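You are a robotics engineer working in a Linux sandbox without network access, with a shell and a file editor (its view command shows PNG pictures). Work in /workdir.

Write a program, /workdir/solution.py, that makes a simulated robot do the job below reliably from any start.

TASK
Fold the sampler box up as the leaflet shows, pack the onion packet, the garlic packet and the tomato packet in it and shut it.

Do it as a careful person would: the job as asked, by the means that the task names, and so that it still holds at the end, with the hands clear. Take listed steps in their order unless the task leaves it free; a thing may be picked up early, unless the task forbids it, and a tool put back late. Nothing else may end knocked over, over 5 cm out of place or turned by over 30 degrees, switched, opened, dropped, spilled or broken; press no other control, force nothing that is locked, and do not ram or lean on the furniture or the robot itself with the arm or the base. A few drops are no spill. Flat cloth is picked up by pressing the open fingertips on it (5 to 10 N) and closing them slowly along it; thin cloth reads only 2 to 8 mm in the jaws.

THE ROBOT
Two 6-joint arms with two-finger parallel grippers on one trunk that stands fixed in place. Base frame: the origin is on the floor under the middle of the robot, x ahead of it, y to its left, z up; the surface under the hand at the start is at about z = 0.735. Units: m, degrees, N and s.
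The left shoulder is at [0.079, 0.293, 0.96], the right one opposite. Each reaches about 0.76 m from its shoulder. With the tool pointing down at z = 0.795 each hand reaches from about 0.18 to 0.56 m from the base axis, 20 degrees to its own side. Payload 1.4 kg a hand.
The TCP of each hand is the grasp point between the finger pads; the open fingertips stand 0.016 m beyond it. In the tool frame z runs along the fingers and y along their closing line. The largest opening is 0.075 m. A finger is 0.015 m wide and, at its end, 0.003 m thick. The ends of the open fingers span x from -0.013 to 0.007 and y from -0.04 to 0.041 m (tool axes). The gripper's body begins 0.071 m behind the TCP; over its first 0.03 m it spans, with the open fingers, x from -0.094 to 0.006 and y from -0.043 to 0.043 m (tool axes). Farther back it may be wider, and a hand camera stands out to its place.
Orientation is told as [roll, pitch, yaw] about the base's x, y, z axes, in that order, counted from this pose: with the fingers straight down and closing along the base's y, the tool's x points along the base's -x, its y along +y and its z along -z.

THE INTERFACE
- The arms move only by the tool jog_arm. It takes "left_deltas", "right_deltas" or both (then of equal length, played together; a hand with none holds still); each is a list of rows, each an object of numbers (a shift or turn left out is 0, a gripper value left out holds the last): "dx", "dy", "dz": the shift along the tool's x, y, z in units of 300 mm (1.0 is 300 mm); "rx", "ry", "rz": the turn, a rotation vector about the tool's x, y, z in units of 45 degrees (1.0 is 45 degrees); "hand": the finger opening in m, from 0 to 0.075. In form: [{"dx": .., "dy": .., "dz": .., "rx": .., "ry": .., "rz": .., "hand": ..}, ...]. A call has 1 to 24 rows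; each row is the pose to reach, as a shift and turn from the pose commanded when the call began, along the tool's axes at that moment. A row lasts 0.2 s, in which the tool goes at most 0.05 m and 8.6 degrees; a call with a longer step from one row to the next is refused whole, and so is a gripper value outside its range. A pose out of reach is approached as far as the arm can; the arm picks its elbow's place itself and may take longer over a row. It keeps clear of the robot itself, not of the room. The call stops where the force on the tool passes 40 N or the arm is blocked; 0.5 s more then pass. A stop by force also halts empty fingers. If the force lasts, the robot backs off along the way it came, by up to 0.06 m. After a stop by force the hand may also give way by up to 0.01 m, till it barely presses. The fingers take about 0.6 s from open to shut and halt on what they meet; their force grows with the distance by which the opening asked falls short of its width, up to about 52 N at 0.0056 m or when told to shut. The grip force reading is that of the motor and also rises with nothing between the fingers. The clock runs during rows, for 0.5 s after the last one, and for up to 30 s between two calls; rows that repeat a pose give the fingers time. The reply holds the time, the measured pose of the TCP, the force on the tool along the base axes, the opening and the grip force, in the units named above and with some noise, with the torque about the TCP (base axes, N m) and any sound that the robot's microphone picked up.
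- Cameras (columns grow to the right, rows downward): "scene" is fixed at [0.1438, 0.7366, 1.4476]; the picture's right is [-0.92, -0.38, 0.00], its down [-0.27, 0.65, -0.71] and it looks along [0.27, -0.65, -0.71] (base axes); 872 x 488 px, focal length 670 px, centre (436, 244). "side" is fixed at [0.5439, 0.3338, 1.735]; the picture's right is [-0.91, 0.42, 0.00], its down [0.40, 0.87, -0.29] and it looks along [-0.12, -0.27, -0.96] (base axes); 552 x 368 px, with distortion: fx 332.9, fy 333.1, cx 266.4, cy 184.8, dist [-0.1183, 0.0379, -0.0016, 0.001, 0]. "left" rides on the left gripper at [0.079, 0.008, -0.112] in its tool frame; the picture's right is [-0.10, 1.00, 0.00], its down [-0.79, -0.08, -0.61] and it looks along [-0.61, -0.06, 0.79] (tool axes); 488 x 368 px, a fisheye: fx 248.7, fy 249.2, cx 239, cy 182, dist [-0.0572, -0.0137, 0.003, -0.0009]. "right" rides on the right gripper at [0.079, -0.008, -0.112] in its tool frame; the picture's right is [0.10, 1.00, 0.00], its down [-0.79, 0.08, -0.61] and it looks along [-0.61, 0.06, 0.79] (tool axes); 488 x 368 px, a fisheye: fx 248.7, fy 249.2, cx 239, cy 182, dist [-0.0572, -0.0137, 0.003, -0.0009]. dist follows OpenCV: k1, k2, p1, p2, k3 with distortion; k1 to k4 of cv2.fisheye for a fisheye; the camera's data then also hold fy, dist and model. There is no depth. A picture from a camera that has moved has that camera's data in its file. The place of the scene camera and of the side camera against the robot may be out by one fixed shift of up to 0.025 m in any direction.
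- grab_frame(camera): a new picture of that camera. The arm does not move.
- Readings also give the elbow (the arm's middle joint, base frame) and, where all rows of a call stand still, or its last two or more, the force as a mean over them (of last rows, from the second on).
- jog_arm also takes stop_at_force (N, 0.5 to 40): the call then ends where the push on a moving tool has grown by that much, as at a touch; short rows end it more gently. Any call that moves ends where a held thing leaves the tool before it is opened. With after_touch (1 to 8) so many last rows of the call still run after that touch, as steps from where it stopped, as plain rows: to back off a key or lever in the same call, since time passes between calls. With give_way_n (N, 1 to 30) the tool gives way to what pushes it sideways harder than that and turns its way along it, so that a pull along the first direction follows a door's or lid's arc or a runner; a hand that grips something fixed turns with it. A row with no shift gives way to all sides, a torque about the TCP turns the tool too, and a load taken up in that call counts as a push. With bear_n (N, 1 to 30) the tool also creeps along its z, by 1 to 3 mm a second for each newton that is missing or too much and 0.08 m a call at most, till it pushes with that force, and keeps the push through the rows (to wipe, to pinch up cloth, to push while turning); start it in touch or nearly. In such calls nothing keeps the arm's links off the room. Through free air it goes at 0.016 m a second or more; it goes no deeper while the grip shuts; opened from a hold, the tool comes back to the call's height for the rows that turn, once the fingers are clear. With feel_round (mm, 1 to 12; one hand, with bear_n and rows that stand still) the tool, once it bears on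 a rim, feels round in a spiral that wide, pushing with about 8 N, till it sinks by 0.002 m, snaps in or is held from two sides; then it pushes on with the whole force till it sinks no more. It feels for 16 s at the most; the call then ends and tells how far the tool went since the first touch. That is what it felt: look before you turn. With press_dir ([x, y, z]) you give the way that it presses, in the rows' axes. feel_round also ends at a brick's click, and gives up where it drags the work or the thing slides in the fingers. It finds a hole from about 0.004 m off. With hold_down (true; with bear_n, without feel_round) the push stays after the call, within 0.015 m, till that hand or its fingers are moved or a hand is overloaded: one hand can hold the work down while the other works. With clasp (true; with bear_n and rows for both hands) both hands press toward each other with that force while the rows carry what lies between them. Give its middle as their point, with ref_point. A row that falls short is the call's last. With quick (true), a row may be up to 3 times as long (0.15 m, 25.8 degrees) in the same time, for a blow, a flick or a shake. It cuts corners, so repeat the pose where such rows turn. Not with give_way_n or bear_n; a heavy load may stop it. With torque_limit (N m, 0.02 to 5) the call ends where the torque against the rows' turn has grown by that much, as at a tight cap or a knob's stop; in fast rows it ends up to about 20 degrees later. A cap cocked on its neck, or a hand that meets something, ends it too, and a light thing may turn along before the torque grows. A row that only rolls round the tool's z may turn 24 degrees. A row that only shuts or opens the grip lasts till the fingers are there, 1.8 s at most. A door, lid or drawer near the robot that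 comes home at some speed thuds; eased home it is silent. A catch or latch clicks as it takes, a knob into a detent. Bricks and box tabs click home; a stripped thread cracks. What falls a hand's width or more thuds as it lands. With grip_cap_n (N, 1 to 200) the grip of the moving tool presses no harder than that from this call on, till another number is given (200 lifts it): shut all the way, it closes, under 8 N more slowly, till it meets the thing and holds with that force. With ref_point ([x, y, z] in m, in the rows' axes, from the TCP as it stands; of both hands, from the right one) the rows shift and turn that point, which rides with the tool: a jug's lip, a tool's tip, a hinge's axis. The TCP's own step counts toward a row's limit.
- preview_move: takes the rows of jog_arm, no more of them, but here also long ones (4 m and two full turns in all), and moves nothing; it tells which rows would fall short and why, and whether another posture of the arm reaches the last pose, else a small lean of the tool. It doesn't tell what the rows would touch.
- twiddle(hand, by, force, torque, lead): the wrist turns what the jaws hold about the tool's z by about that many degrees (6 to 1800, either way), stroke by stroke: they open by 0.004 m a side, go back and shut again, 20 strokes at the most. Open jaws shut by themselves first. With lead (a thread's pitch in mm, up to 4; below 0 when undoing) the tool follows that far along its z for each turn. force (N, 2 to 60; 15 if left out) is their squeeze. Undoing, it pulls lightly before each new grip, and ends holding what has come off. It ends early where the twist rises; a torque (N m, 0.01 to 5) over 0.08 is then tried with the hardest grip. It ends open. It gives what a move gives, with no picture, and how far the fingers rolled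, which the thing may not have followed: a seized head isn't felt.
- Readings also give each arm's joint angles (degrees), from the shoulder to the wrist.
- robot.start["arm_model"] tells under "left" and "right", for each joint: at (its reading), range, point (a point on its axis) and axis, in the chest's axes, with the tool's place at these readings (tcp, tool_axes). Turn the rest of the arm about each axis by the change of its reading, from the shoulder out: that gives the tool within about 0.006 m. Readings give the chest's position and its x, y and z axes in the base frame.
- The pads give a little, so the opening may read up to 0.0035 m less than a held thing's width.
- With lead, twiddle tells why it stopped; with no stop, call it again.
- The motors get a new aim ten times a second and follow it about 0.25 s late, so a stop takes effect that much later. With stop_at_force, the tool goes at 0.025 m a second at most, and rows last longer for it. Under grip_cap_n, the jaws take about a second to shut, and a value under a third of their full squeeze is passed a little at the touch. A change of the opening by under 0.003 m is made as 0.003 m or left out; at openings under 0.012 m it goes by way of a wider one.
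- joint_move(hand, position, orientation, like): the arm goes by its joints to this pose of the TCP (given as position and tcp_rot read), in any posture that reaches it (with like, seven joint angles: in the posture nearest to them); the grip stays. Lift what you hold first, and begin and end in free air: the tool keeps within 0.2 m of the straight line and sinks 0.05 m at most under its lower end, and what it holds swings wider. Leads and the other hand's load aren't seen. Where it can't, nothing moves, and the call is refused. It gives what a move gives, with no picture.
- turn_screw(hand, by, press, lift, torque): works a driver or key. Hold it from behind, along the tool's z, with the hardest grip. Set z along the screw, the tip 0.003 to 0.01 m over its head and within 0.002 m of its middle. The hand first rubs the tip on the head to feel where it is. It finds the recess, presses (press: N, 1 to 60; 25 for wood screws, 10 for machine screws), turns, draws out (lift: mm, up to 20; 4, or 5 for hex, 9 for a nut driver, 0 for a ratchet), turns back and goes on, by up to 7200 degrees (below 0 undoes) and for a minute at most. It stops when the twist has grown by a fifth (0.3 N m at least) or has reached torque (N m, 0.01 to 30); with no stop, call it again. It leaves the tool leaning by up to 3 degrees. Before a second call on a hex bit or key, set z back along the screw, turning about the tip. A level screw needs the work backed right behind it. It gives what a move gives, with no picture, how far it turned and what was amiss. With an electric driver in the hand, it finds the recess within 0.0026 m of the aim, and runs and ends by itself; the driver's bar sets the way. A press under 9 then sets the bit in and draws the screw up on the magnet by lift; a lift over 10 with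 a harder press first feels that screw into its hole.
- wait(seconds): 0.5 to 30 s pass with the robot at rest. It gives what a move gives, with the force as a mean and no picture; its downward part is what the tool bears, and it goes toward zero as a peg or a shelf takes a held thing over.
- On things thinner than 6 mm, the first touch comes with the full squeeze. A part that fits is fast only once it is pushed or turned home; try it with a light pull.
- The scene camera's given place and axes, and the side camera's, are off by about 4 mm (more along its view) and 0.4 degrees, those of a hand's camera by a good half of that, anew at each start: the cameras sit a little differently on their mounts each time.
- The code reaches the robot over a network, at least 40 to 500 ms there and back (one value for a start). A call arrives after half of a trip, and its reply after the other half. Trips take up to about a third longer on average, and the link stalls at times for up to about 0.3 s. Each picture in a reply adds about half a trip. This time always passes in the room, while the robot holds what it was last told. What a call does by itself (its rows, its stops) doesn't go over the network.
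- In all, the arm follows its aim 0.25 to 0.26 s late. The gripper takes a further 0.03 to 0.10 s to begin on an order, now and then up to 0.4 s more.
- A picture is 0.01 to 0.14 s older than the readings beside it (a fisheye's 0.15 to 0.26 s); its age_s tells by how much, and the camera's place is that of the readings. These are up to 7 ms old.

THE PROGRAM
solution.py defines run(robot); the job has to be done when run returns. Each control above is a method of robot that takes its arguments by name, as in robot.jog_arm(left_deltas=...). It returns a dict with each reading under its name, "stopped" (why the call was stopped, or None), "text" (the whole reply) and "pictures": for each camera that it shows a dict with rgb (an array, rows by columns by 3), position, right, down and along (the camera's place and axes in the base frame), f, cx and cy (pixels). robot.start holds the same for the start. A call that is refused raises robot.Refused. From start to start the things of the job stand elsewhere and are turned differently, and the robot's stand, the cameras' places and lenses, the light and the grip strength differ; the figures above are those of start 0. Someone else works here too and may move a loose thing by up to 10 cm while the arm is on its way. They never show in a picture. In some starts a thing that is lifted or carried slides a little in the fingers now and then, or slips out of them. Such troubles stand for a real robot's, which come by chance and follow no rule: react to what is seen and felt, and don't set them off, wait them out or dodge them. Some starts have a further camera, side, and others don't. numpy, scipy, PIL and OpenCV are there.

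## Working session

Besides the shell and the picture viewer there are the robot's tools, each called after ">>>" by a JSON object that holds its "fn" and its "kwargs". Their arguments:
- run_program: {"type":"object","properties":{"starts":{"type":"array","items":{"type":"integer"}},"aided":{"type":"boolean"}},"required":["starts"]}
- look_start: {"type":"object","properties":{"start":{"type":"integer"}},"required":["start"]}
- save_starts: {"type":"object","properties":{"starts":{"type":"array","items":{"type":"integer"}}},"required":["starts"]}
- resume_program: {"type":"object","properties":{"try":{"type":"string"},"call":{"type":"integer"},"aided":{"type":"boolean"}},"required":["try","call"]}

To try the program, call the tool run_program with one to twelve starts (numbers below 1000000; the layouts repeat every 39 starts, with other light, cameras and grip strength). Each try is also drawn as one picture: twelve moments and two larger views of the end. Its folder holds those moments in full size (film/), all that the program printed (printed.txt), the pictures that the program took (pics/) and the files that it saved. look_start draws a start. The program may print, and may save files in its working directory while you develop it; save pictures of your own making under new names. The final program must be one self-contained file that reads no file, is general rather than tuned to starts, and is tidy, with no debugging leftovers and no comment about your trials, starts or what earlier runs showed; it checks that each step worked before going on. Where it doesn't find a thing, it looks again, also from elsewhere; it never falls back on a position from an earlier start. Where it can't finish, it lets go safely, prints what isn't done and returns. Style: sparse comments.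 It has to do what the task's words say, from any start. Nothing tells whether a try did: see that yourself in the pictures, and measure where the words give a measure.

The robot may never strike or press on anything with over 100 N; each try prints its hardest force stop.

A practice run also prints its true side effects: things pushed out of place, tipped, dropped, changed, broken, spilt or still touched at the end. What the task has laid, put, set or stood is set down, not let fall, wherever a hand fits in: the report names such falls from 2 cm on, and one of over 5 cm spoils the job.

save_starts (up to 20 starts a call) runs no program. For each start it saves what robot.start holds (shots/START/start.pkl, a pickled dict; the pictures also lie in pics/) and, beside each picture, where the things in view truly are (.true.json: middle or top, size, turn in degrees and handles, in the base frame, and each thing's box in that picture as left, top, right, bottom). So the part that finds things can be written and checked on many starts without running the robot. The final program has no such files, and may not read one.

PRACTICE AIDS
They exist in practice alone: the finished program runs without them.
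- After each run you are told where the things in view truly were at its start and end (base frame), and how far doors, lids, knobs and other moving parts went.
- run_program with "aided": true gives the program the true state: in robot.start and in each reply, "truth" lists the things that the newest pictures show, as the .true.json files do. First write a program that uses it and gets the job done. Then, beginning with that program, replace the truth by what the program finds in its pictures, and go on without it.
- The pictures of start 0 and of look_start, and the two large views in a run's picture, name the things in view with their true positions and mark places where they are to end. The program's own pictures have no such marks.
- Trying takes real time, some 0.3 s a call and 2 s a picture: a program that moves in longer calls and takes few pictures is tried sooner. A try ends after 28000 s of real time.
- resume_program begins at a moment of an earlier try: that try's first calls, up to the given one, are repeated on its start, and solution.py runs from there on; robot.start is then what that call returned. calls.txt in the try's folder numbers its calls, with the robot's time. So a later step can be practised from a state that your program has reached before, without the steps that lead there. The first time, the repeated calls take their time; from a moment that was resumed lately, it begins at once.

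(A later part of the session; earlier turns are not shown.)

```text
truly, at the start (base frame, m): sampler box middle [0.394, 0.213, 0.736], turned -68.0 degrees; onion packet middle [0.322, -0.274, 0.751], turned 52.0 degrees; sampler box inside top [0.396, 0.213, 0.738], turned -68.0 degrees; garlic packet middle [0.372, -0.202, 0.751], turned 55.0 degrees; tomato packet middle [0.422, -0.13, 0.751], turned 58.0 degrees; packet tray middle [0.372, -0.202, 0.74], turned -35.0 degrees; sampler box right front ear middle [0.351, 0.066, 0.736], turned to -0.0 degrees (shut 90.0, open 0.0); sampler box wall top middle [0.283, 0.168, 0.736], turned to -0.0 degrees (shut 90.0, open 0.0); sampler box front wall middle [0.308, 0.178, 0.736], turned to -0.0 degrees (shut 90.0, open 0.0); sampler box inner wall middle [0.259, 0.158, 0.736], turned to 0.0 degrees (shut 90.0, open 0.0); sampler box right side middle [0.439, 0.101, 0.736], turned to 0.0 degrees (shut 90.0, open 0.0); sampler box left front ear middle [0.261, 0.289, 0.736], turned to -0.0 degrees (shut 90.0, open 0.0); sampler box right back ear middle [0.524, 0.136, 0.736], turned to 0.0 degrees (shut 90.0, open 0.0); sampler box left side middle [0.35, 0.324, 0.736], turned to 0.0 degrees (shut 90.0, open 0.0); sampler box back wall middle [0.48, 0.247, 0.736], turned to -0.0 degrees (shut 90.0, open 0.0); sampler box left back ear middle [0.435, 0.358, 0.736], turned to 0.0 degrees (shut 90.0, open 0.0)
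truly, at the end (base frame, m): sampler box middle [0.318, 0.119, 0.736], turned -3.0 degrees; sampler box inside top [0.318, 0.12, 0.738], turned -3.0 degrees; sampler box back wall middle [0.321, 0.189, 0.76], turned to 87.5 degrees (shut 90.0, open 0.0); sampler box left back ear middle [0.251, 0.188, 0.76], turned to 89.5 degrees (shut 90.0, open 0.0); packet tray middle [0.372, -0.202, 0.74], turned -35.0 degrees; sampler box lid middle [0.318, 0.126, 0.78], turned to 95.3 degrees (shut 90.0, open 0.0); sampler box left lid wing middle [0.228, 0.128, 0.763], turned to 93.7 degrees (shut 90.0, open 0.0); sampler box left side middle [0.222, 0.123, 0.76], turned to 89.7 degrees (shut 90.0, open 0.0); sampler box right side middle [0.414, 0.114, 0.76], turned to 90.3 degrees (shut 90.0, open 0.0); sampler box wall top middle [0.315, 0.053, 0.784], turned to 89.6 degrees (shut 90.0, open 0.0); sampler box inner wall middle [0.315, 0.057, 0.76], turned to 89.5 degrees (shut 90.0, open 0.0); sampler box front wall middle [0.315, 0.049, 0.76], turned to 89.4 degrees (shut 90.0, open 0.0)
truly, parts that move: sampler box right front ear turns from 90 (shut) to 0 (open) degrees: -0 at the start, -6.6 to 123.9 on the way, 89.6 at the end; sampler box wall top turns from 90 (shut) to 0 (open) degrees: -0 at the start, -0.4 to 109.3 on the way, 89.6 at the end; sampler box front wall turns from 90 (shut) to 0 (open) degrees: -0 at the start, -0.4 to 92.2 on the way, 89.4 at the end; sampler box inner wall turns from 90 (shut) to 0 (open) degrees: 0 at the start, -5.1 to 110 on the way, 89.5 at the end; sampler box right side turns from 90 (shut) to 0 (open) degrees: 0 at the start, 0 to 139.2 on the way, 90.3 at the end; sampler box left front ear turns from 90 (shut) to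 0 (open) degrees: -0 at the start, -6.7 to 124.9 on the way, 89.6 at the end; sampler box right back ear turns from 90 (shut) to 0 (open) degrees: 0 at the start, -6.7 to 168.3 on the way, 89.4 at the end; sampler box left side turns from 90 (shut) to 0 (open) degrees: 0 at the start, 0 to 139.3 on the way, 89.7 at the end
The box is folded, packed and shut.

start 700013: the program ran to its end; ended at 2082 s after 1091 calls; force stops 0; side effects: none; picture: runs/129_start700013/film.png
truly, at the start (base frame, m): sampler box middle [0.478, 0.22, 0.736], turned -34.0 degrees; onion packet middle [0.33, -0.139, 0.751], turned -74.0 degrees; sampler box inside top [0.479, 0.222, 0.738], turned -34.0 degrees; garlic packet middle [0.359, -0.222, 0.751], turned -71.0 degrees; tomato packet middle [0.388, -0.305, 0.751], turned -68.0 degrees; sampler box left front ear middle [0.325, 0.208, 0.736], turned to -0.0 degrees (shut 90.0, open 0.0); sampler box wall top middle [0.411, 0.121, 0.736], turned to -0.0 degrees (shut 90.0, open 0.0); sampler box front wall middle [0.426, 0.143, 0.736], turned to -0.0 degrees (shut 90.0, open 0.0); sampler box inner wall middle [0.397, 0.099, 0.736], turned to 0.0 degrees (shut 90.0, open 0.0); sampler box left side middle [0.378, 0.287, 0.736], turned to 0.0 degrees (shut 90.0, open 0.0); packet tray middle [0.359, -0.222, 0.74], turned -161.0 degrees; sampler box right front ear middle [0.525, 0.075, 0.736], turned to -0.0 degrees (shut 90.0, open 0.0); sampler box left back ear middle [0.429, 0.363, 0.736], turned to 0.0 degrees (shut 90.0, open 0.0); sampler box back wall middle [0.529, 0.297, 0.736], turned to -0.0 degrees (shut 90.0, open 0.0); sampler box right side middle [0.578, 0.153, 0.736], turned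 to 0.0 degrees (shut 90.0, open 0.0); sampler box right back ear middle [0.629, 0.23, 0.736], turned to 0.0 degrees (shut 90.0, open 0.0)
truly, at the end (base frame, m): sampler box middle [0.316, 0.082, 0.736], turned -20.0 degrees; sampler box inside top [0.317, 0.084, 0.738], turned -20.0 degrees; packet tray middle [0.359, -0.222, 0.74], turned -161.0 degrees; sampler box back wall middle [0.34, 0.148, 0.76], turned to 87.5 degrees (shut 90.0, open 0.0); sampler box left lid wing middle [0.232, 0.118, 0.762], turned to 93.2 degrees (shut 90.0, open 0.0); sampler box lid middle [0.319, 0.089, 0.78], turned to 95.4 degrees (shut 90.0, open 0.0); sampler box left side middle [0.225, 0.115, 0.76], turned to 89.7 degrees (shut 90.0, open 0.0); sampler box wall top middle [0.294, 0.02, 0.784], turned to 90.3 degrees (shut 90.0, open 0.0); sampler box right side middle [0.407, 0.05, 0.76], turned to 89.7 degrees (shut 90.0, open 0.0); sampler box inner wall middle [0.295, 0.024, 0.76], turned to 88.8 degrees (shut 90.0, open 0.0); sampler box front wall middle [0.293, 0.017, 0.76], turned to 89.4 degrees (shut 90.0, open 0.0)
truly, parts that move: sampler box left front ear turns from 90 (shut) to 0 (open) degrees: -0 at the start, -23.1 to 124.5 on the way, 89.6 at the end; sampler box wall top turns from 90 (shut) to 0 (open) degrees: -0 at the start, -0.3 to 112.8 on the way, 90.3 at the end; sampler box front wall turns from 90 (shut) to 0 (open) degrees: -0 at the start, -0.6 to 90.8 on the way, 89.4 at the end; sampler box inner wall turns from 90 (shut) to 0 (open) degrees: 0 at the start, -5.4 to 108.8 on the way, 88.8 at the end; sampler box left side turns from 90 (shut) to 0 (open) degrees: 0 at the start, 0 to 146.6 on the way, 89.7 at the end; sampler box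 right front ear turns from 90 (shut) to 0 (open) degrees: -0 at the start, -8.1 to 124.5 on the way, 89.6 at the end; sampler box left back ear turns from 90 (shut) to 0 (open) degrees: 0 at the start, -23.4 to 162 on the way, 89.5 at the end; sampler box back wall turns from 90 (shut) to 0 (open) degrees: -0 at the start, -4.2 to 90.7 on the way, 87.5 at the end
The box is folded, packed and shut.

start 700016: the program ran to its end; ended at 2495 s after 1432 calls; force stops 0; side effects: none; picture: runs/129_start700016/film.png
truly, at the start (base frame, m): sampler box middle [0.344, 0.185, 0.736], turned -21.0 degrees; onion packet middle [0.32, -0.313, 0.751], turned 64.0 degrees; sampler box inside top [0.344, 0.187, 0.738], turned -21.0 degrees; garlic packet middle [0.355, -0.232, 0.751], turned 67.0 degrees; tomato packet middle [0.389, -0.152, 0.751], turned 70.0 degrees; packet tray middle [0.355, -0.232, 0.74], turned -23.0 degrees; sampler box wall top middle [0.3, 0.074, 0.736], turned to -0.0 degrees (shut 90.0, open 0.0); sampler box inner wall middle [0.291, 0.049, 0.736], turned to 0.0 degrees (shut 90.0, open 0.0); sampler box front wall middle [0.31, 0.099, 0.736], turned to -0.0 degrees (shut 90.0, open 0.0); sampler box left front ear middle [0.198, 0.141, 0.736], turned to -0.0 degrees (shut 90.0, open 0.0); sampler box left side middle [0.232, 0.229, 0.736], turned to 0.0 degrees (shut 90.0, open 0.0); sampler box right front ear middle [0.421, 0.054, 0.736], turned to -0.0 degrees (shut 90.0, open 0.0); sampler box right side middle [0.456, 0.142, 0.736], turned to 0.0 degrees (shut 90.0, open 0.0); sampler box back wall middle [0.377, 0.272, 0.736], turned to -0.0 degrees (shut 90.0, open 0.0); sampler box left back ear middle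 [0.265, 0.315, 0.736], turned to 0.0 degrees (shut 90.0, open 0.0); sampler box right back ear middle [0.489, 0.228, 0.736], turned to 0.0 degrees (shut 90.0, open 0.0)
truly, at the end (base frame, m): sampler box middle [0.319, 0.078, 0.736], turned 0.0 degrees; sampler box inside top [0.319, 0.08, 0.738], turned 0.0 degrees; packet tray middle [0.355, -0.232, 0.74], turned -23.0 degrees; sampler box back wall middle [0.319, 0.148, 0.76], turned to 87.5 degrees (shut 90.0, open 0.0); sampler box left back ear middle [0.249, 0.144, 0.76], turned to 89.4 degrees (shut 90.0, open 0.0); sampler box lid middle [0.319, 0.085, 0.78], turned to 95.4 degrees (shut 90.0, open 0.0); sampler box left lid wing middle [0.227, 0.083, 0.762], turned to 89.9 degrees (shut 90.0, open 0.0); sampler box left side middle [0.222, 0.078, 0.76], turned to 89.7 degrees (shut 90.0, open 0.0); sampler box right lid wing middle [0.411, 0.084, 0.763], turned to 88.5 degrees (shut 90.0, open 0.0); sampler box right side middle [0.416, 0.078, 0.76], turned to 89.7 degrees (shut 90.0, open 0.0); sampler box wall top middle [0.319, 0.012, 0.783], turned to 92.7 degrees (shut 90.0, open 0.0); sampler box inner wall middle [0.319, 0.016, 0.76], turned to 86.4 degrees (shut 90.0, open 0.0); sampler box front wall middle [0.319, 0.009, 0.76], turned to 89.4 degrees (shut 90.0, open 0.0)
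truly, parts that move: sampler box wall top turns from 90 (shut) to 0 (open) degrees: -0 at the start, -0.3 to 115.5 on the way, 92.7 at the end; sampler box inner wall turns from 90 (shut) to 0 (open) degrees: 0 at the start, -7.5 to 110.6 on the way, 86.4 at the end; sampler box front wall turns from 90 (shut) to 0 (open) degrees: -0 at the start, -1.1 to 94.3 on the way, 89.4 at the end; sampler box left front ear turns from 90 (shut) to 0 (open) degrees: -0 at the start, -0.5 to 124.1 on the way, 89.6 at the end; sampler box left side turns from 90 (shut) to 0 (open) degrees: 0 at the start, 0 to 134.6 on the way, 89.7 at the end; sampler box right front ear turns from 90 (shut) to 0 (open) degrees: -0 at the start, -4 to 124.5 on the way, 89.6 at the end; sampler box right side turns from 90 (shut) to 0 (open) degrees: 0 at the start, 0 to 137.4 on the way, 89.7 at the end; sampler box back wall turns from 90 (shut) to 0 (open) degrees: -0 at the start, -5 to 90.6 on the way, 87.5 at the end
The box is folded, packed and shut.

start 700019: the program ran to its end; ended at 3510 s after 2211 calls; force stops 1, the hardest at 40 N; side effects: none; picture: runs/129_start700019/film.png
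truly, at the start (base frame, m): sampler box middle [0.352, 0.176, 0.736], turned -35.0 degrees; onion packet middle [0.312, -0.074, 0.751], turned -98.0 degrees; sampler box inside top [0.353, 0.177, 0.738], turned -35.0 degrees; garlic packet middle [0.304, -0.162, 0.751], turned -95.0 degrees; tomato packet middle [0.297, -0.249, 0.751], turned -92.0 degrees; sampler box front wall middle [0.298, 0.1, 0.736], turned to -0.0 degrees (shut 90.0, open 0.0); sampler box wall top middle [0.283, 0.078, 0.736], turned to -0.0 degrees (shut 90.0, open 0.0); packet tray middle [0.304, -0.162, 0.74], turned 175.0 degrees; sampler box inner wall middle [0.267, 0.057, 0.736], turned to 0.0 degrees (shut 90.0, open 0.0); sampler box left front ear middle [0.199, 0.168, 0.736], turned to -0.0 degrees (shut 90.0, open 0.0); sampler box left side middle [0.254, 0.245, 0.736], turned to 0.0 degrees (shut 90.0, open 0.0); sampler box back wall middle [0.405, 0.252, 0.736], turned to -0.0 degrees (shut 90.0, open 0.0); sampler box right front ear middle [0.395, 0.029, 0.736], turned to -0.0 degrees (shut 90.0, open 0.0); sampler box right side middle [0.45, 0.107, 0.736], turned to 0.0 degrees (shut 90.0, open 0.0); sampler box left back ear middle [0.307, 0.32, 0.736], turned to 0.0 degrees (shut 90.0, open 0.0); sampler box right back ear middle [0.503, 0.182, 0.736], turned to 0.0 degrees (shut 90.0, open 0.0)
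truly, at the end (base frame, m): sampler box inside top [0.317, 0.19, 0.738], turned -143.0 degrees; sampler box wall top middle [0.276, 0.244, 0.783], turned to 91.8 degrees (shut 90.0, open 0.0); sampler box front wall middle [0.274, 0.247, 0.76], turned to 89.4 degrees (shut 90.0, open 0.0); sampler box inner wall middle [0.278, 0.241, 0.76], turned to 87.4 degrees (shut 90.0, open 0.0); sampler box lid flap middle [0.281, 0.237, 0.759], turned to 84.6 degrees (shut 90.0, open 0.0); sampler box lid middle [0.32, 0.186, 0.781], turned to 95.0 degrees (shut 90.0, open 0.0); sampler box left side middle [0.393, 0.25, 0.76], turned to 89.7 degrees (shut 90.0, open 0.0); sampler box right lid wing middle [0.247, 0.133, 0.763], turned to 95.2 degrees (shut 90.0, open 0.0); sampler box back wall middle [0.359, 0.136, 0.76], turned to 87.5 degrees (shut 90.0, open 0.0); sampler box right side middle [0.239, 0.133, 0.76], turned to 89.7 degrees (shut 90.0, open 0.0); packet tray middle [0.307, -0.17, 0.74], turned 173.0 degrees; sampler box right back ear middle [0.3, 0.096, 0.76], turned to 89.4 degrees (shut 90.0, open 0.0)
truly, parts that move: sampler box front wall turns from 90 (shut) to 0 (open) degrees: -0 at the start, -1.8 to 94.3 on the way, 89.4 at the end; sampler box wall top turns from 90 (shut) to 0 (open) degrees: -0 at the start, -0.4 to 97.1 on the way, 91.8 at the end; sampler box inner wall turns from 90 (shut) to 0 (open) degrees: 0 at the start, -16.1 to 109.6 on the way, 87.4 at the end; sampler box left front ear turns from 90 (shut) to 0 (open) degrees: -0 at the start, -1.4 to 127.9 on the way, 89.6 at the end; sampler box left side turns from 90 (shut) to 0 (open) degrees: 0 at the start, 0 to 135.4 on the way, 89.7 at the end; sampler box back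 wall turns from 90 (shut) to 0 (open) degrees: -0 at the start, -2.4 to 90.6 on the way, 87.5 at the end; sampler box right front ear turns from 90 (shut) to 0 (open) degrees: -0 at the start, -1.9 to 124.8 on the way, 89.6 at the end; sampler box right side turns from 90 (shut) to 0 (open) degrees: 0 at the start, 0 to 135.9 on the way, 89.7 at the end
The box is folded, packed and shut.

start 700022: the program ran to its end; ended at 2147 s after 1246 calls; force stops 0; side effects: none; picture: runs/129_start700022/film.png
truly, at the start (base frame, m): sampler box middle [0.375, 0.141, 0.736], turned -5.0 degrees; onion packet middle [0.541, -0.25, 0.751], turned 141.0 degrees; sampler box inside top [0.375, 0.142, 0.738], turned -5.0 degrees; garlic packet middle [0.47, -0.198, 0.751], turned 144.0 degrees; tomato packet middle [0.398, -0.147, 0.751], turned 147.0 degrees; sampler box left side middle [0.255, 0.151, 0.736], turned to 0.0 degrees (shut 90.0, open 0.0); sampler box left front ear middle [0.247, 0.056, 0.736], turned to -0.0 degrees (shut 90.0, open 0.0); sampler box front wall middle [0.367, 0.048, 0.736], turned to -0.0 degrees (shut 90.0, open 0.0); sampler box wall top middle [0.365, 0.021, 0.736], turned to -0.0 degrees (shut 90.0, open 0.0); sampler box inner wall middle [0.362, -0.005, 0.736], turned to 0.0 degrees (shut 90.0, open 0.0); sampler box left back ear middle [0.263, 0.242, 0.736], turned to 0.0 degrees (shut 90.0, open 0.0); sampler box back wall middle [0.382, 0.233, 0.736], turned to -0.0 degrees (shut 90.0, open 0.0); sampler box right side middle [0.494, 0.131, 0.736], turned to 0.0 degrees (shut 90.0, open 0.0); sampler box right front ear middle [0.486, 0.036, 0.736], turned to -0.0 degrees (shut 90.0, open 0.0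); sampler box right back ear middle [0.502, 0.223, 0.736], turned to 0.0 degrees (shut 90.0, open 0.0); sampler box left lid wing middle [0.281, 0.332, 0.736], turned to 0.0 degrees (shut 90.0, open 0.0)
truly, at the end (base frame, m): sampler box inside top [0.344, 0.052, 0.738], turned 11.0 degrees; sampler box back wall middle [0.331, 0.119, 0.76], turned to 87.5 degrees (shut 90.0, open 0.0); packet tray middle [0.47, -0.198, 0.74], turned 54.0 degrees; sampler box lid middle [0.343, 0.057, 0.78], turned to 95.4 degrees (shut 90.0, open 0.0); sampler box left lid wing middle [0.253, 0.038, 0.762], turned to 91.7 degrees (shut 90.0, open 0.0); sampler box right side middle [0.439, 0.069, 0.76], turned to 89.7 degrees (shut 90.0, open 0.0); sampler box left side middle [0.25, 0.032, 0.76], turned to 91.3 degrees (shut 90.0, open 0.0); sampler box wall top middle [0.357, -0.014, 0.783], turned to 93.1 degrees (shut 90.0, open 0.0); sampler box front wall middle [0.357, -0.018, 0.76], turned to 89.4 degrees (shut 90.0, open 0.0); sampler box inner wall middle [0.356, -0.011, 0.76], turned to 86.1 degrees (shut 90.0, open 0.0); sampler box lid flap middle [0.355, -0.006, 0.758], turned to 84.0 degrees (shut 90.0, open 0.0)
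truly, parts that move: sampler box left side turns from 90 (shut) to 0 (open) degrees: 0 at the start, 0 to 138.2 on the way, 91.3 at the end; sampler box left front ear turns from 90 (shut) to 0 (open) degrees: -0 at the start, -5.1 to 124 on the way, 89.6 at the end; sampler box front wall turns from 90 (shut) to 0 (open) degrees: -0 at the start, -4.9 to 94 on the way, 89.4 at the end; sampler box wall top turns from 90 (shut) to 0 (open) degrees: -0 at the start, -0.4 to 112.9 on the way, 93.1 at the end; sampler box inner wall turns from 90 (shut) to 0 (open) degrees: 0 at the start, -7.3 to 108.7 on the way, 86.1 at the end; sampler box left back ear turns from 90 (shut) to 0 (open) degrees: 0 at the start, -5.3 to 167 on the way, 89.5 at the end; sampler box back wall turns from 90 (shut) to 0 (open) degrees: -0 at the start, -0.6 to 90.6 on the way, 87.5 at the end; sampler box right side turns from 90 (shut) to 0 (open) degrees: 0 at the start, 0 to 140.3 on the way, 89.7 at the end
The box is folded, packed and shut.

start 700025: the program ran to its end; ended at 1499 s after 1016 calls; force stops 0; side effects: none; picture: runs/129_start700025/film.png
truly, at the start (base frame, m): sampler box middle [0.346, 0.069, 0.736], turned 9.0 degrees; onion packet middle [0.443, -0.171, 0.751], turned -114.0 degrees; sampler box inside top [0.346, 0.07, 0.738], turned 9.0 degrees; garlic packet middle [0.412, -0.254, 0.751], turned -111.0 degrees; tomato packet middle [0.381, -0.336, 0.751], turned -108.0 degrees; packet tray middle [0.412, -0.254, 0.74], turned 159.0 degrees; sampler box left side middle [0.228, 0.049, 0.736], turned to 0.0 degrees (shut 90.0, open 0.0); sampler box left front ear middle [0.243, -0.044, 0.736], turned to -0.0 degrees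 (shut 90.0, open 0.0); sampler box left back ear middle [0.213, 0.14, 0.736], turned to 0.0 degrees (shut 90.0, open 0.0); sampler box front wall middle [0.361, -0.023, 0.736], turned to -0.0 degrees (shut 90.0, open 0.0); sampler box back wall middle [0.331, 0.16, 0.736], turned to -0.0 degrees (shut 90.0, open 0.0); sampler box inner wall middle [0.37, -0.075, 0.736], turned to 0.0 degrees (shut 90.0, open 0.0); sampler box wall top middle [0.366, -0.049, 0.736], turned to -0.0 degrees (shut 90.0, open 0.0); sampler box left lid wing middle [0.208, 0.232, 0.736], turned to 0.0 degrees (shut 90.0, open 0.0); sampler box right side middle [0.465, 0.088, 0.736], turned to 0.0 degrees (shut 90.0, open 0.0); sampler box lid middle [0.317, 0.247, 0.736], turned to -0.0 degrees (shut 90.0, open 0.0)
truly, at the end (base frame, m): sampler box middle [0.321, 0.104, 0.736], turned -16.0 degrees; sampler box inside top [0.321, 0.105, 0.738], turned -16.0 degrees; packet tray middle [0.411, -0.256, 0.74], turned 160.0 degrees; sampler box back wall middle [0.34, 0.171, 0.76], turned to 87.5 degrees (shut 90.0, open 0.0); sampler box lid middle [0.323, 0.11, 0.78], turned to 95.4 degrees (shut 90.0, open 0.0); sampler box left lid wing middle [0.235, 0.133, 0.762], turned to 94.8 degrees (shut 90.0, open 0.0); sampler box left side middle [0.228, 0.13, 0.76], turned to 89.7 degrees (shut 90.0, open 0.0); sampler box wall top middle [0.302, 0.04, 0.784], turned to 90.2 degrees (shut 90.0, open 0.0); sampler box right side middle [0.413, 0.077, 0.76], turned to 90.4 degrees (shut 90.0, open 0.0); sampler box lid flap middle [0.305, 0.048, 0.758], turned to 84.2 degrees (shut 90.0, open 0.0); sampler box inner wall middle [0.303, 0.044, 0.76], turned to 89.0 degrees (shut 90.0, open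 0.0); sampler box front wall middle [0.301, 0.037, 0.76], turned to 89.4 degrees (shut 90.0, open 0.0)
truly, parts that move: sampler box left side turns from 90 (shut) to 0 (open) degrees: 0 at the start, 0 to 139.8 on the way, 89.7 at the end; sampler box left front ear turns from 90 (shut) to 0 (open) degrees: -0 at the start, -7.4 to 123.7 on the way, 89.6 at the end; sampler box left back ear turns from 90 (shut) to 0 (open) degrees: 0 at the start, -7.7 to 163.5 on the way, 89.5 at the end; sampler box front wall turns from 90 (shut) to 0 (open) degrees: -0 at the start, -5.9 to 94 on the way, 89.4 at the end; sampler box back wall turns from 90 (shut) to 0 (open) degrees: -0 at the start, -3.6 to 90.6 on the way, 87.5 at the end; sampler box inner wall turns from 90 (shut) to 0 (open) degrees: 0 at the start, -7.3 to 111.8 on the way, 89 at the end; sampler box wall top turns from 90 (shut) to 0 (open) degrees: -0 at the start, -0.4 to 119.8 on the way, 90.2 at the end; sampler box left lid wing turns from 90 (shut) to 0 (open) degrees: 0 at the start, 0 to 164.5 on the way, 94.8 at the end
The box is folded, packed and shut.

start 700028: the program ran to its end; ended at 1834 s after 1182 calls; force stops 0; side effects: none; picture: runs/129_start700028/film.png
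truly, at the start (base frame, m): sampler box middle [0.402, 0.133, 0.736], turned -8.0 degrees; onion packet middle [0.401, -0.296, 0.751], turned 103.0 degrees; sampler box inside top [0.402, 0.135, 0.738], turned -8.0 degrees; garlic packet middle [0.377, -0.212, 0.751], turned 106.0 degrees; tomato packet middle [0.352, -0.127, 0.751], turned 109.0 degrees; sampler box left front ear middle [0.269, 0.056, 0.736], turned to -0.0 degrees (shut 90.0, open 0.0); sampler box left side middle [0.283, 0.15, 0.736], turned to 0.0 degrees (shut 90.0, open 0.0); sampler box front wall middle [0.388, 0.041, 0.736], turned to -0.0 degrees (shut 90.0, open 0.0); sampler box wall top middle [0.385, 0.015, 0.736], turned to -0.0 degrees (shut 90.0, open 0.0); sampler box inner wall middle [0.381, -0.012, 0.736], turned to 0.0 degrees (shut 90.0, open 0.0); sampler box left back ear middle [0.296, 0.241, 0.736], turned to 0.0 degrees (shut 90.0, open 0.0); sampler box back wall middle [0.415, 0.225, 0.736], turned to -0.0 degrees (shut 90.0, open 0.0); packet tray middle [0.377, -0.212, 0.74], turned 16.0 degrees; sampler box right front ear middle [0.507, 0.022, 0.736], turned to -0.0 degrees (shut 90.0, open 0.0); sampler box right side middle [0.521, 0.116, 0.736], turned to 0.0 degrees (shut 90.0, open 0.0); sampler box right back ear middle [0.533, 0.207, 0.736], turned to 0.0 degrees (shut 90.0, open 0.0)
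truly, at the end (base frame, m): sampler box middle [0.319, 0.111, 0.736], turned -18.0 degrees; sampler box inside top [0.32, 0.113, 0.738], turned -18.0 degrees; sampler box back wall middle [0.341, 0.178, 0.76], turned to 87.5 degrees (shut 90.0, open 0.0); packet tray middle [0.377, -0.212, 0.74], turned 16.0 degrees; sampler box lid middle [0.321, 0.118, 0.78], turned to 95.4 degrees (shut 90.0, open 0.0); sampler box left lid wing middle [0.235, 0.144, 0.762], turned to 95.7 degrees (shut 90.0, open 0.0); sampler box left side middle [0.227, 0.142, 0.76], turned to 89.7 degrees (shut 90.0, open 0.0); sampler box wall top middle [0.298, 0.049, 0.784], turned to 90.0 degrees (shut 90.0, open 0.0); sampler box right side middle [0.411, 0.082, 0.76], turned to 90.3 degrees (shut 90.0, open 0.0); sampler box inner wall middle [0.3, 0.052, 0.76], turned to 89.1 degrees (shut 90.0, open 0.0); sampler box front wall middle [0.297, 0.046, 0.76], turned to 89.4 degrees (shut 90.0, open 0.0)
truly, parts that move: sampler box left front ear turns from 90 (shut) to 0 (open) degrees: -0 at the start, -3.1 to 123.1 on the way, 89.6 at the end; sampler box left side turns from 90 (shut) to 0 (open) degrees: 0 at the start, 0 to 136.8 on the way, 89.7 at the end; sampler box front wall turns from 90 (shut) to 0 (open) degrees: -0 at the start, -4.9 to 93.9 on the way, 89.4 at the end; sampler box wall top turns from 90 (shut) to 0 (open) degrees: -0 at the start, -0.4 to 113.7 on the way, 90 at the end; sampler box inner wall turns from 90 (shut) to 0 (open) degrees: 0 at the start, -7.2 to 110 on the way, 89.1 at the end; sampler box left back ear turns from 90 (shut) to 0 (open) degrees: 0 at the start, -3.3 to 165.4 on the way, 89.5 at the end; sampler box back wall turns from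 90 (shut) to 0 (open) degrees: -0 at the start, -1.5 to 90.6 on the way, 87.5 at the end; sampler box right front ear turns from 90 (shut) to 0 (open) degrees: -0 at the start, -4.4 to 133.3 on the way, 89.6 at the end
The box is folded, packed and shut.

start 700031: the program ran to its end; ended at 1637 s after 1036 calls; force stops 0; side effects: none; picture: runs/129_start700031/film.png
truly, at the start (base frame, m): sampler box middle [0.342, 0.111, 0.736], turned -12.0 degrees; onion packet middle [0.524, -0.096, 0.751], turned -150.0 degrees; sampler box inside top [0.342, 0.112, 0.738], turned -12.0 degrees; garlic packet middle [0.45, -0.144, 0.751], turned -147.0 degrees; tomato packet middle [0.376, -0.191, 0.751], turned -144.0 degrees; sampler box inner wall middle [0.311, -0.032, 0.736], turned to 0.0 degrees (shut 90.0, open 0.0); sampler box left side middle [0.224, 0.136, 0.736], turned to 0.0 degrees (shut 90.0, open 0.0); sampler box left front ear middle [0.204, 0.043, 0.736], turned to -0.0 degrees (shut 90.0, open 0.0); packet tray middle [0.45, -0.144, 0.74], turned 123.0 degrees; sampler box wall top middle [0.317, -0.006, 0.736], turned to -0.0 degrees (shut 90.0, open 0.0); sampler box front wall middle [0.322, 0.02, 0.736], turned to -0.0 degrees (shut 90.0, open 0.0); sampler box left back ear middle [0.244, 0.226, 0.736], turned to 0.0 degrees (shut 90.0, open 0.0); sampler box back wall middle [0.361, 0.201, 0.736], turned to -0.0 degrees (shut 90.0, open 0.0); sampler box right front ear middle [0.439, -0.007, 0.736], turned to -0.0 degrees (shut 90.0, open 0.0); sampler box right side middle [0.459, 0.085, 0.736], turned to 0.0 degrees (shut 90.0, open 0.0); sampler box left lid wing middle [0.273, 0.313, 0.736], turned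 to 0.0 degrees (shut 90.0, open 0.0)
truly, at the end (base frame, m): sampler box middle [0.325, 0.122, 0.736], turned -16.0 degrees; sampler box inside top [0.325, 0.124, 0.738], turned -16.0 degrees; sampler box back wall middle [0.345, 0.189, 0.76], turned to 87.5 degrees (shut 90.0, open 0.0); sampler box left lid wing middle [0.239, 0.152, 0.763], turned to 92.1 degrees (shut 90.0, open 0.0); sampler box lid middle [0.327, 0.129, 0.78], turned to 95.2 degrees (shut 90.0, open 0.0); sampler box left side middle [0.232, 0.149, 0.76], turned to 89.7 degrees (shut 90.0, open 0.0); packet tray middle [0.45, -0.144, 0.74], turned 123.0 degrees; sampler box wall top middle [0.306, 0.059, 0.783], turned to 91.0 degrees (shut 90.0, open 0.0); sampler box right lid wing middle [0.413, 0.101, 0.763], turned to 94.5 degrees (shut 90.0, open 0.0); sampler box right side middle [0.418, 0.095, 0.76], turned to 89.7 degrees (shut 90.0, open 0.0); sampler box inner wall middle [0.307, 0.062, 0.76], turned to 88.1 degrees (shut 90.0, open 0.0); sampler box front wall middle [0.305, 0.055, 0.76], turned to 89.4 degrees (shut 90.0, open 0.0)
truly, parts that move: sampler box inner wall turns from 90 (shut) to 0 (open) degrees: 0 at the start, -7.5 to 110.2 on the way, 88.1 at the end; sampler box left side turns from 90 (shut) to 0 (open) degrees: 0 at the start, 0 to 147.6 on the way, 89.7 at the end; sampler box left front ear turns from 90 (shut) to 0 (open) degrees: -0 at the start, -26.1 to 124.2 on the way, 89.6 at the end; sampler box wall top turns from 90 (shut) to 0 (open) degrees: -0 at the start, -0.3 to 121.7 on the way, 91 at the end; sampler box front wall turns from 90 (shut) to 0 (open) degrees: -0 at the start, -2.6 to 92.5 on the way, 89.4 at the end; sampler box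 left back ear turns from 90 (shut) to 0 (open) degrees: 0 at the start, -26.5 to 159.8 on the way, 89.4 at the end; sampler box back wall turns from 90 (shut) to 0 (open) degrees: -0 at the start, -0.5 to 90.6 on the way, 87.5 at the end; sampler box right front ear turns from 90 (shut) to 0 (open) degrees: -0 at the start, -10 to 131 on the way, 89.6 at the end
The box is folded, packed and shut.

start 700034: the program ran to its end; ended at 1968 s after 1253 calls; force stops 0; side effects: none; picture: runs/129_start700034/film.png
truly, at the start (base frame, m): sampler box middle [0.526, 0.245, 0.736], turned -45.0 degrees; onion packet middle [0.477, -0.249, 0.751], turned 105.0 degrees; sampler box inside top [0.528, 0.246, 0.738], turned -45.0 degrees; garlic packet middle [0.45, -0.165, 0.751], turned 108.0 degrees; tomato packet middle [0.423, -0.081, 0.751], turned 111.0 degrees; sampler box left front ear middle [0.374, 0.262, 0.736], turned to -0.0 degrees (shut 90.0, open 0.0); sampler box inner wall middle [0.424, 0.141, 0.736], turned to 0.0 degrees (shut 90.0, open 0.0); sampler box wall top middle [0.442, 0.16, 0.736], turned to -0.0 degrees (shut 90.0, open 0.0); sampler box front wall middle [0.461, 0.179, 0.736], turned to -0.0 degrees (shut 90.0, open 0.0); packet tray middle [0.45, -0.165, 0.74], turned 18.0 degrees; sampler box left side middle [0.441, 0.329, 0.736], turned to 0.0 degrees (shut 90.0, open 0.0); sampler box right front ear middle [0.545, 0.093, 0.736], turned to -0.0 degrees (shut 90.0, open 0.0); sampler box left back ear middle [0.506, 0.395, 0.736], turned to 0.0 degrees (shut 90.0, open 0.0); sampler box right side middle [0.612, 0.161, 0.736], turned to 0.0 degrees (shut 90.0, open 0.0); sampler box back wall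 middle [0.592, 0.311, 0.736], turned to -0.0 degrees (shut 90.0, open 0.0); sampler box right back ear middle [0.677, 0.226, 0.736], turned to 0.0 degrees (shut 90.0, open 0.0)
truly, at the end (base frame, m): sampler box inside top [0.382, 0.124, 0.738], turned 13.0 degrees; sampler box back wall middle [0.366, 0.191, 0.76], turned to 87.5 degrees (shut 90.0, open 0.0); sampler box lid middle [0.38, 0.129, 0.78], turned to 95.4 degrees (shut 90.0, open 0.0); sampler box left lid wing middle [0.292, 0.106, 0.762], turned to 92.9 degrees (shut 90.0, open 0.0); sampler box left side middle [0.288, 0.1, 0.76], turned to 89.7 degrees (shut 90.0, open 0.0); sampler box right lid wing middle [0.47, 0.148, 0.762], turned to 92.2 degrees (shut 90.0, open 0.0); sampler box right side middle [0.476, 0.145, 0.76], turned to 89.7 degrees (shut 90.0, open 0.0); packet tray middle [0.45, -0.165, 0.74], turned 18.0 degrees; sampler box wall top middle [0.397, 0.058, 0.783], turned to 93.6 degrees (shut 90.0, open 0.0); sampler box lid flap middle [0.395, 0.066, 0.758], turned to 84.2 degrees (shut 90.0, open 0.0); sampler box inner wall middle [0.396, 0.062, 0.76], turned to 85.5 degrees (shut 90.0, open 0.0); sampler box front wall middle [0.398, 0.055, 0.76], turned to 89.4 degrees (shut 90.0, open 0.0)
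truly, parts that move: sampler box left front ear turns from 90 (shut) to 0 (open) degrees: -0 at the start, -18.6 to 127.4 on the way, 89.6 at the end; sampler box inner wall turns from 90 (shut) to 0 (open) degrees: 0 at the start, -9.9 to 109.9 on the way, 85.5 at the end; sampler box wall top turns from 90 (shut) to 0 (open) degrees: -0 at the start, -0.3 to 113.2 on the way, 93.6 at the end; sampler box front wall turns from 90 (shut) to 0 (open) degrees: -0 at the start, -1.1 to 90.5 on the way, 89.4 at the end; sampler box left side turns from 90 (shut) to 0 (open) degrees: 0 at the start, 0 to 144.8 on the way, 89.7 at the end; sampler box right front ear turns from 90 (shut) to 0 (open) degrees: -0 at the start, -5.8 to 124.3 on the way, 89.6 at the end; sampler box left back ear turns from 90 (shut) to 0 (open) degrees: 0 at the start, -18.9 to 165.9 on the way, 89.4 at the end; sampler box right side turns from 90 (shut) to 0 (open) degrees: 0 at the start, 0 to 138.6 on the way, 89.7 at the end
The box is folded, packed and shut.
```

```bash
cd /workdir/dev; cat fin2.py; python3 fin2.py '129_*'; cmp ../solution.py ../final_129.py && echo same
```

```text
import sys,glob,cv2,numpy as np,os,re
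def num(f): return int(os.path.basename(f).split('_')[0])
def blue(im):
    h=cv2.cvtColor(im,cv2.COLOR_BGR2HSV)
    m=(h[...,1]>110)&(h[...,2]>60)
    return min((m&(h[...,0]>100)&(h[...,0]<120)).sum(),(m&(h[...,0]>50)&(h[...,0]<80)).sum())
tiles=[]
for d in sorted(sum((glob.glob('/workdir/runs/'+a) for a in sys.argv[1:]),[])):
    hands=sorted([f for f in glob.glob(d+'/pics/*.png') if re.search('_(left|right).png',f)],key=num)
    cand=hands[-45:]
    sc=[blue(cv2.imread(f)) for f in cand]
    ok=[f for f,s in zip(cand,sc) if s>0.3*max(sc)]
    for f in (ok[-1],hands[-2]):
        im=cv2.imread(f); im=cv2.resize(im,(400,302),interpolation=cv2.INTER_AREA)
        cv2.putText(im,d.split('start')[1]+' '+os.path.basename(f)[:-4],(4,16),0,.55,(0,255,255),2)
        tiles.append(im)
while len(tiles)%4: tiles.append(tiles[0]*0)
cv2.imwrite('/workdir/pics/r.png',np.vstack([np.hstack(tiles[i:i+4]) for i in range(0,len(tiles),4)]))
same
```

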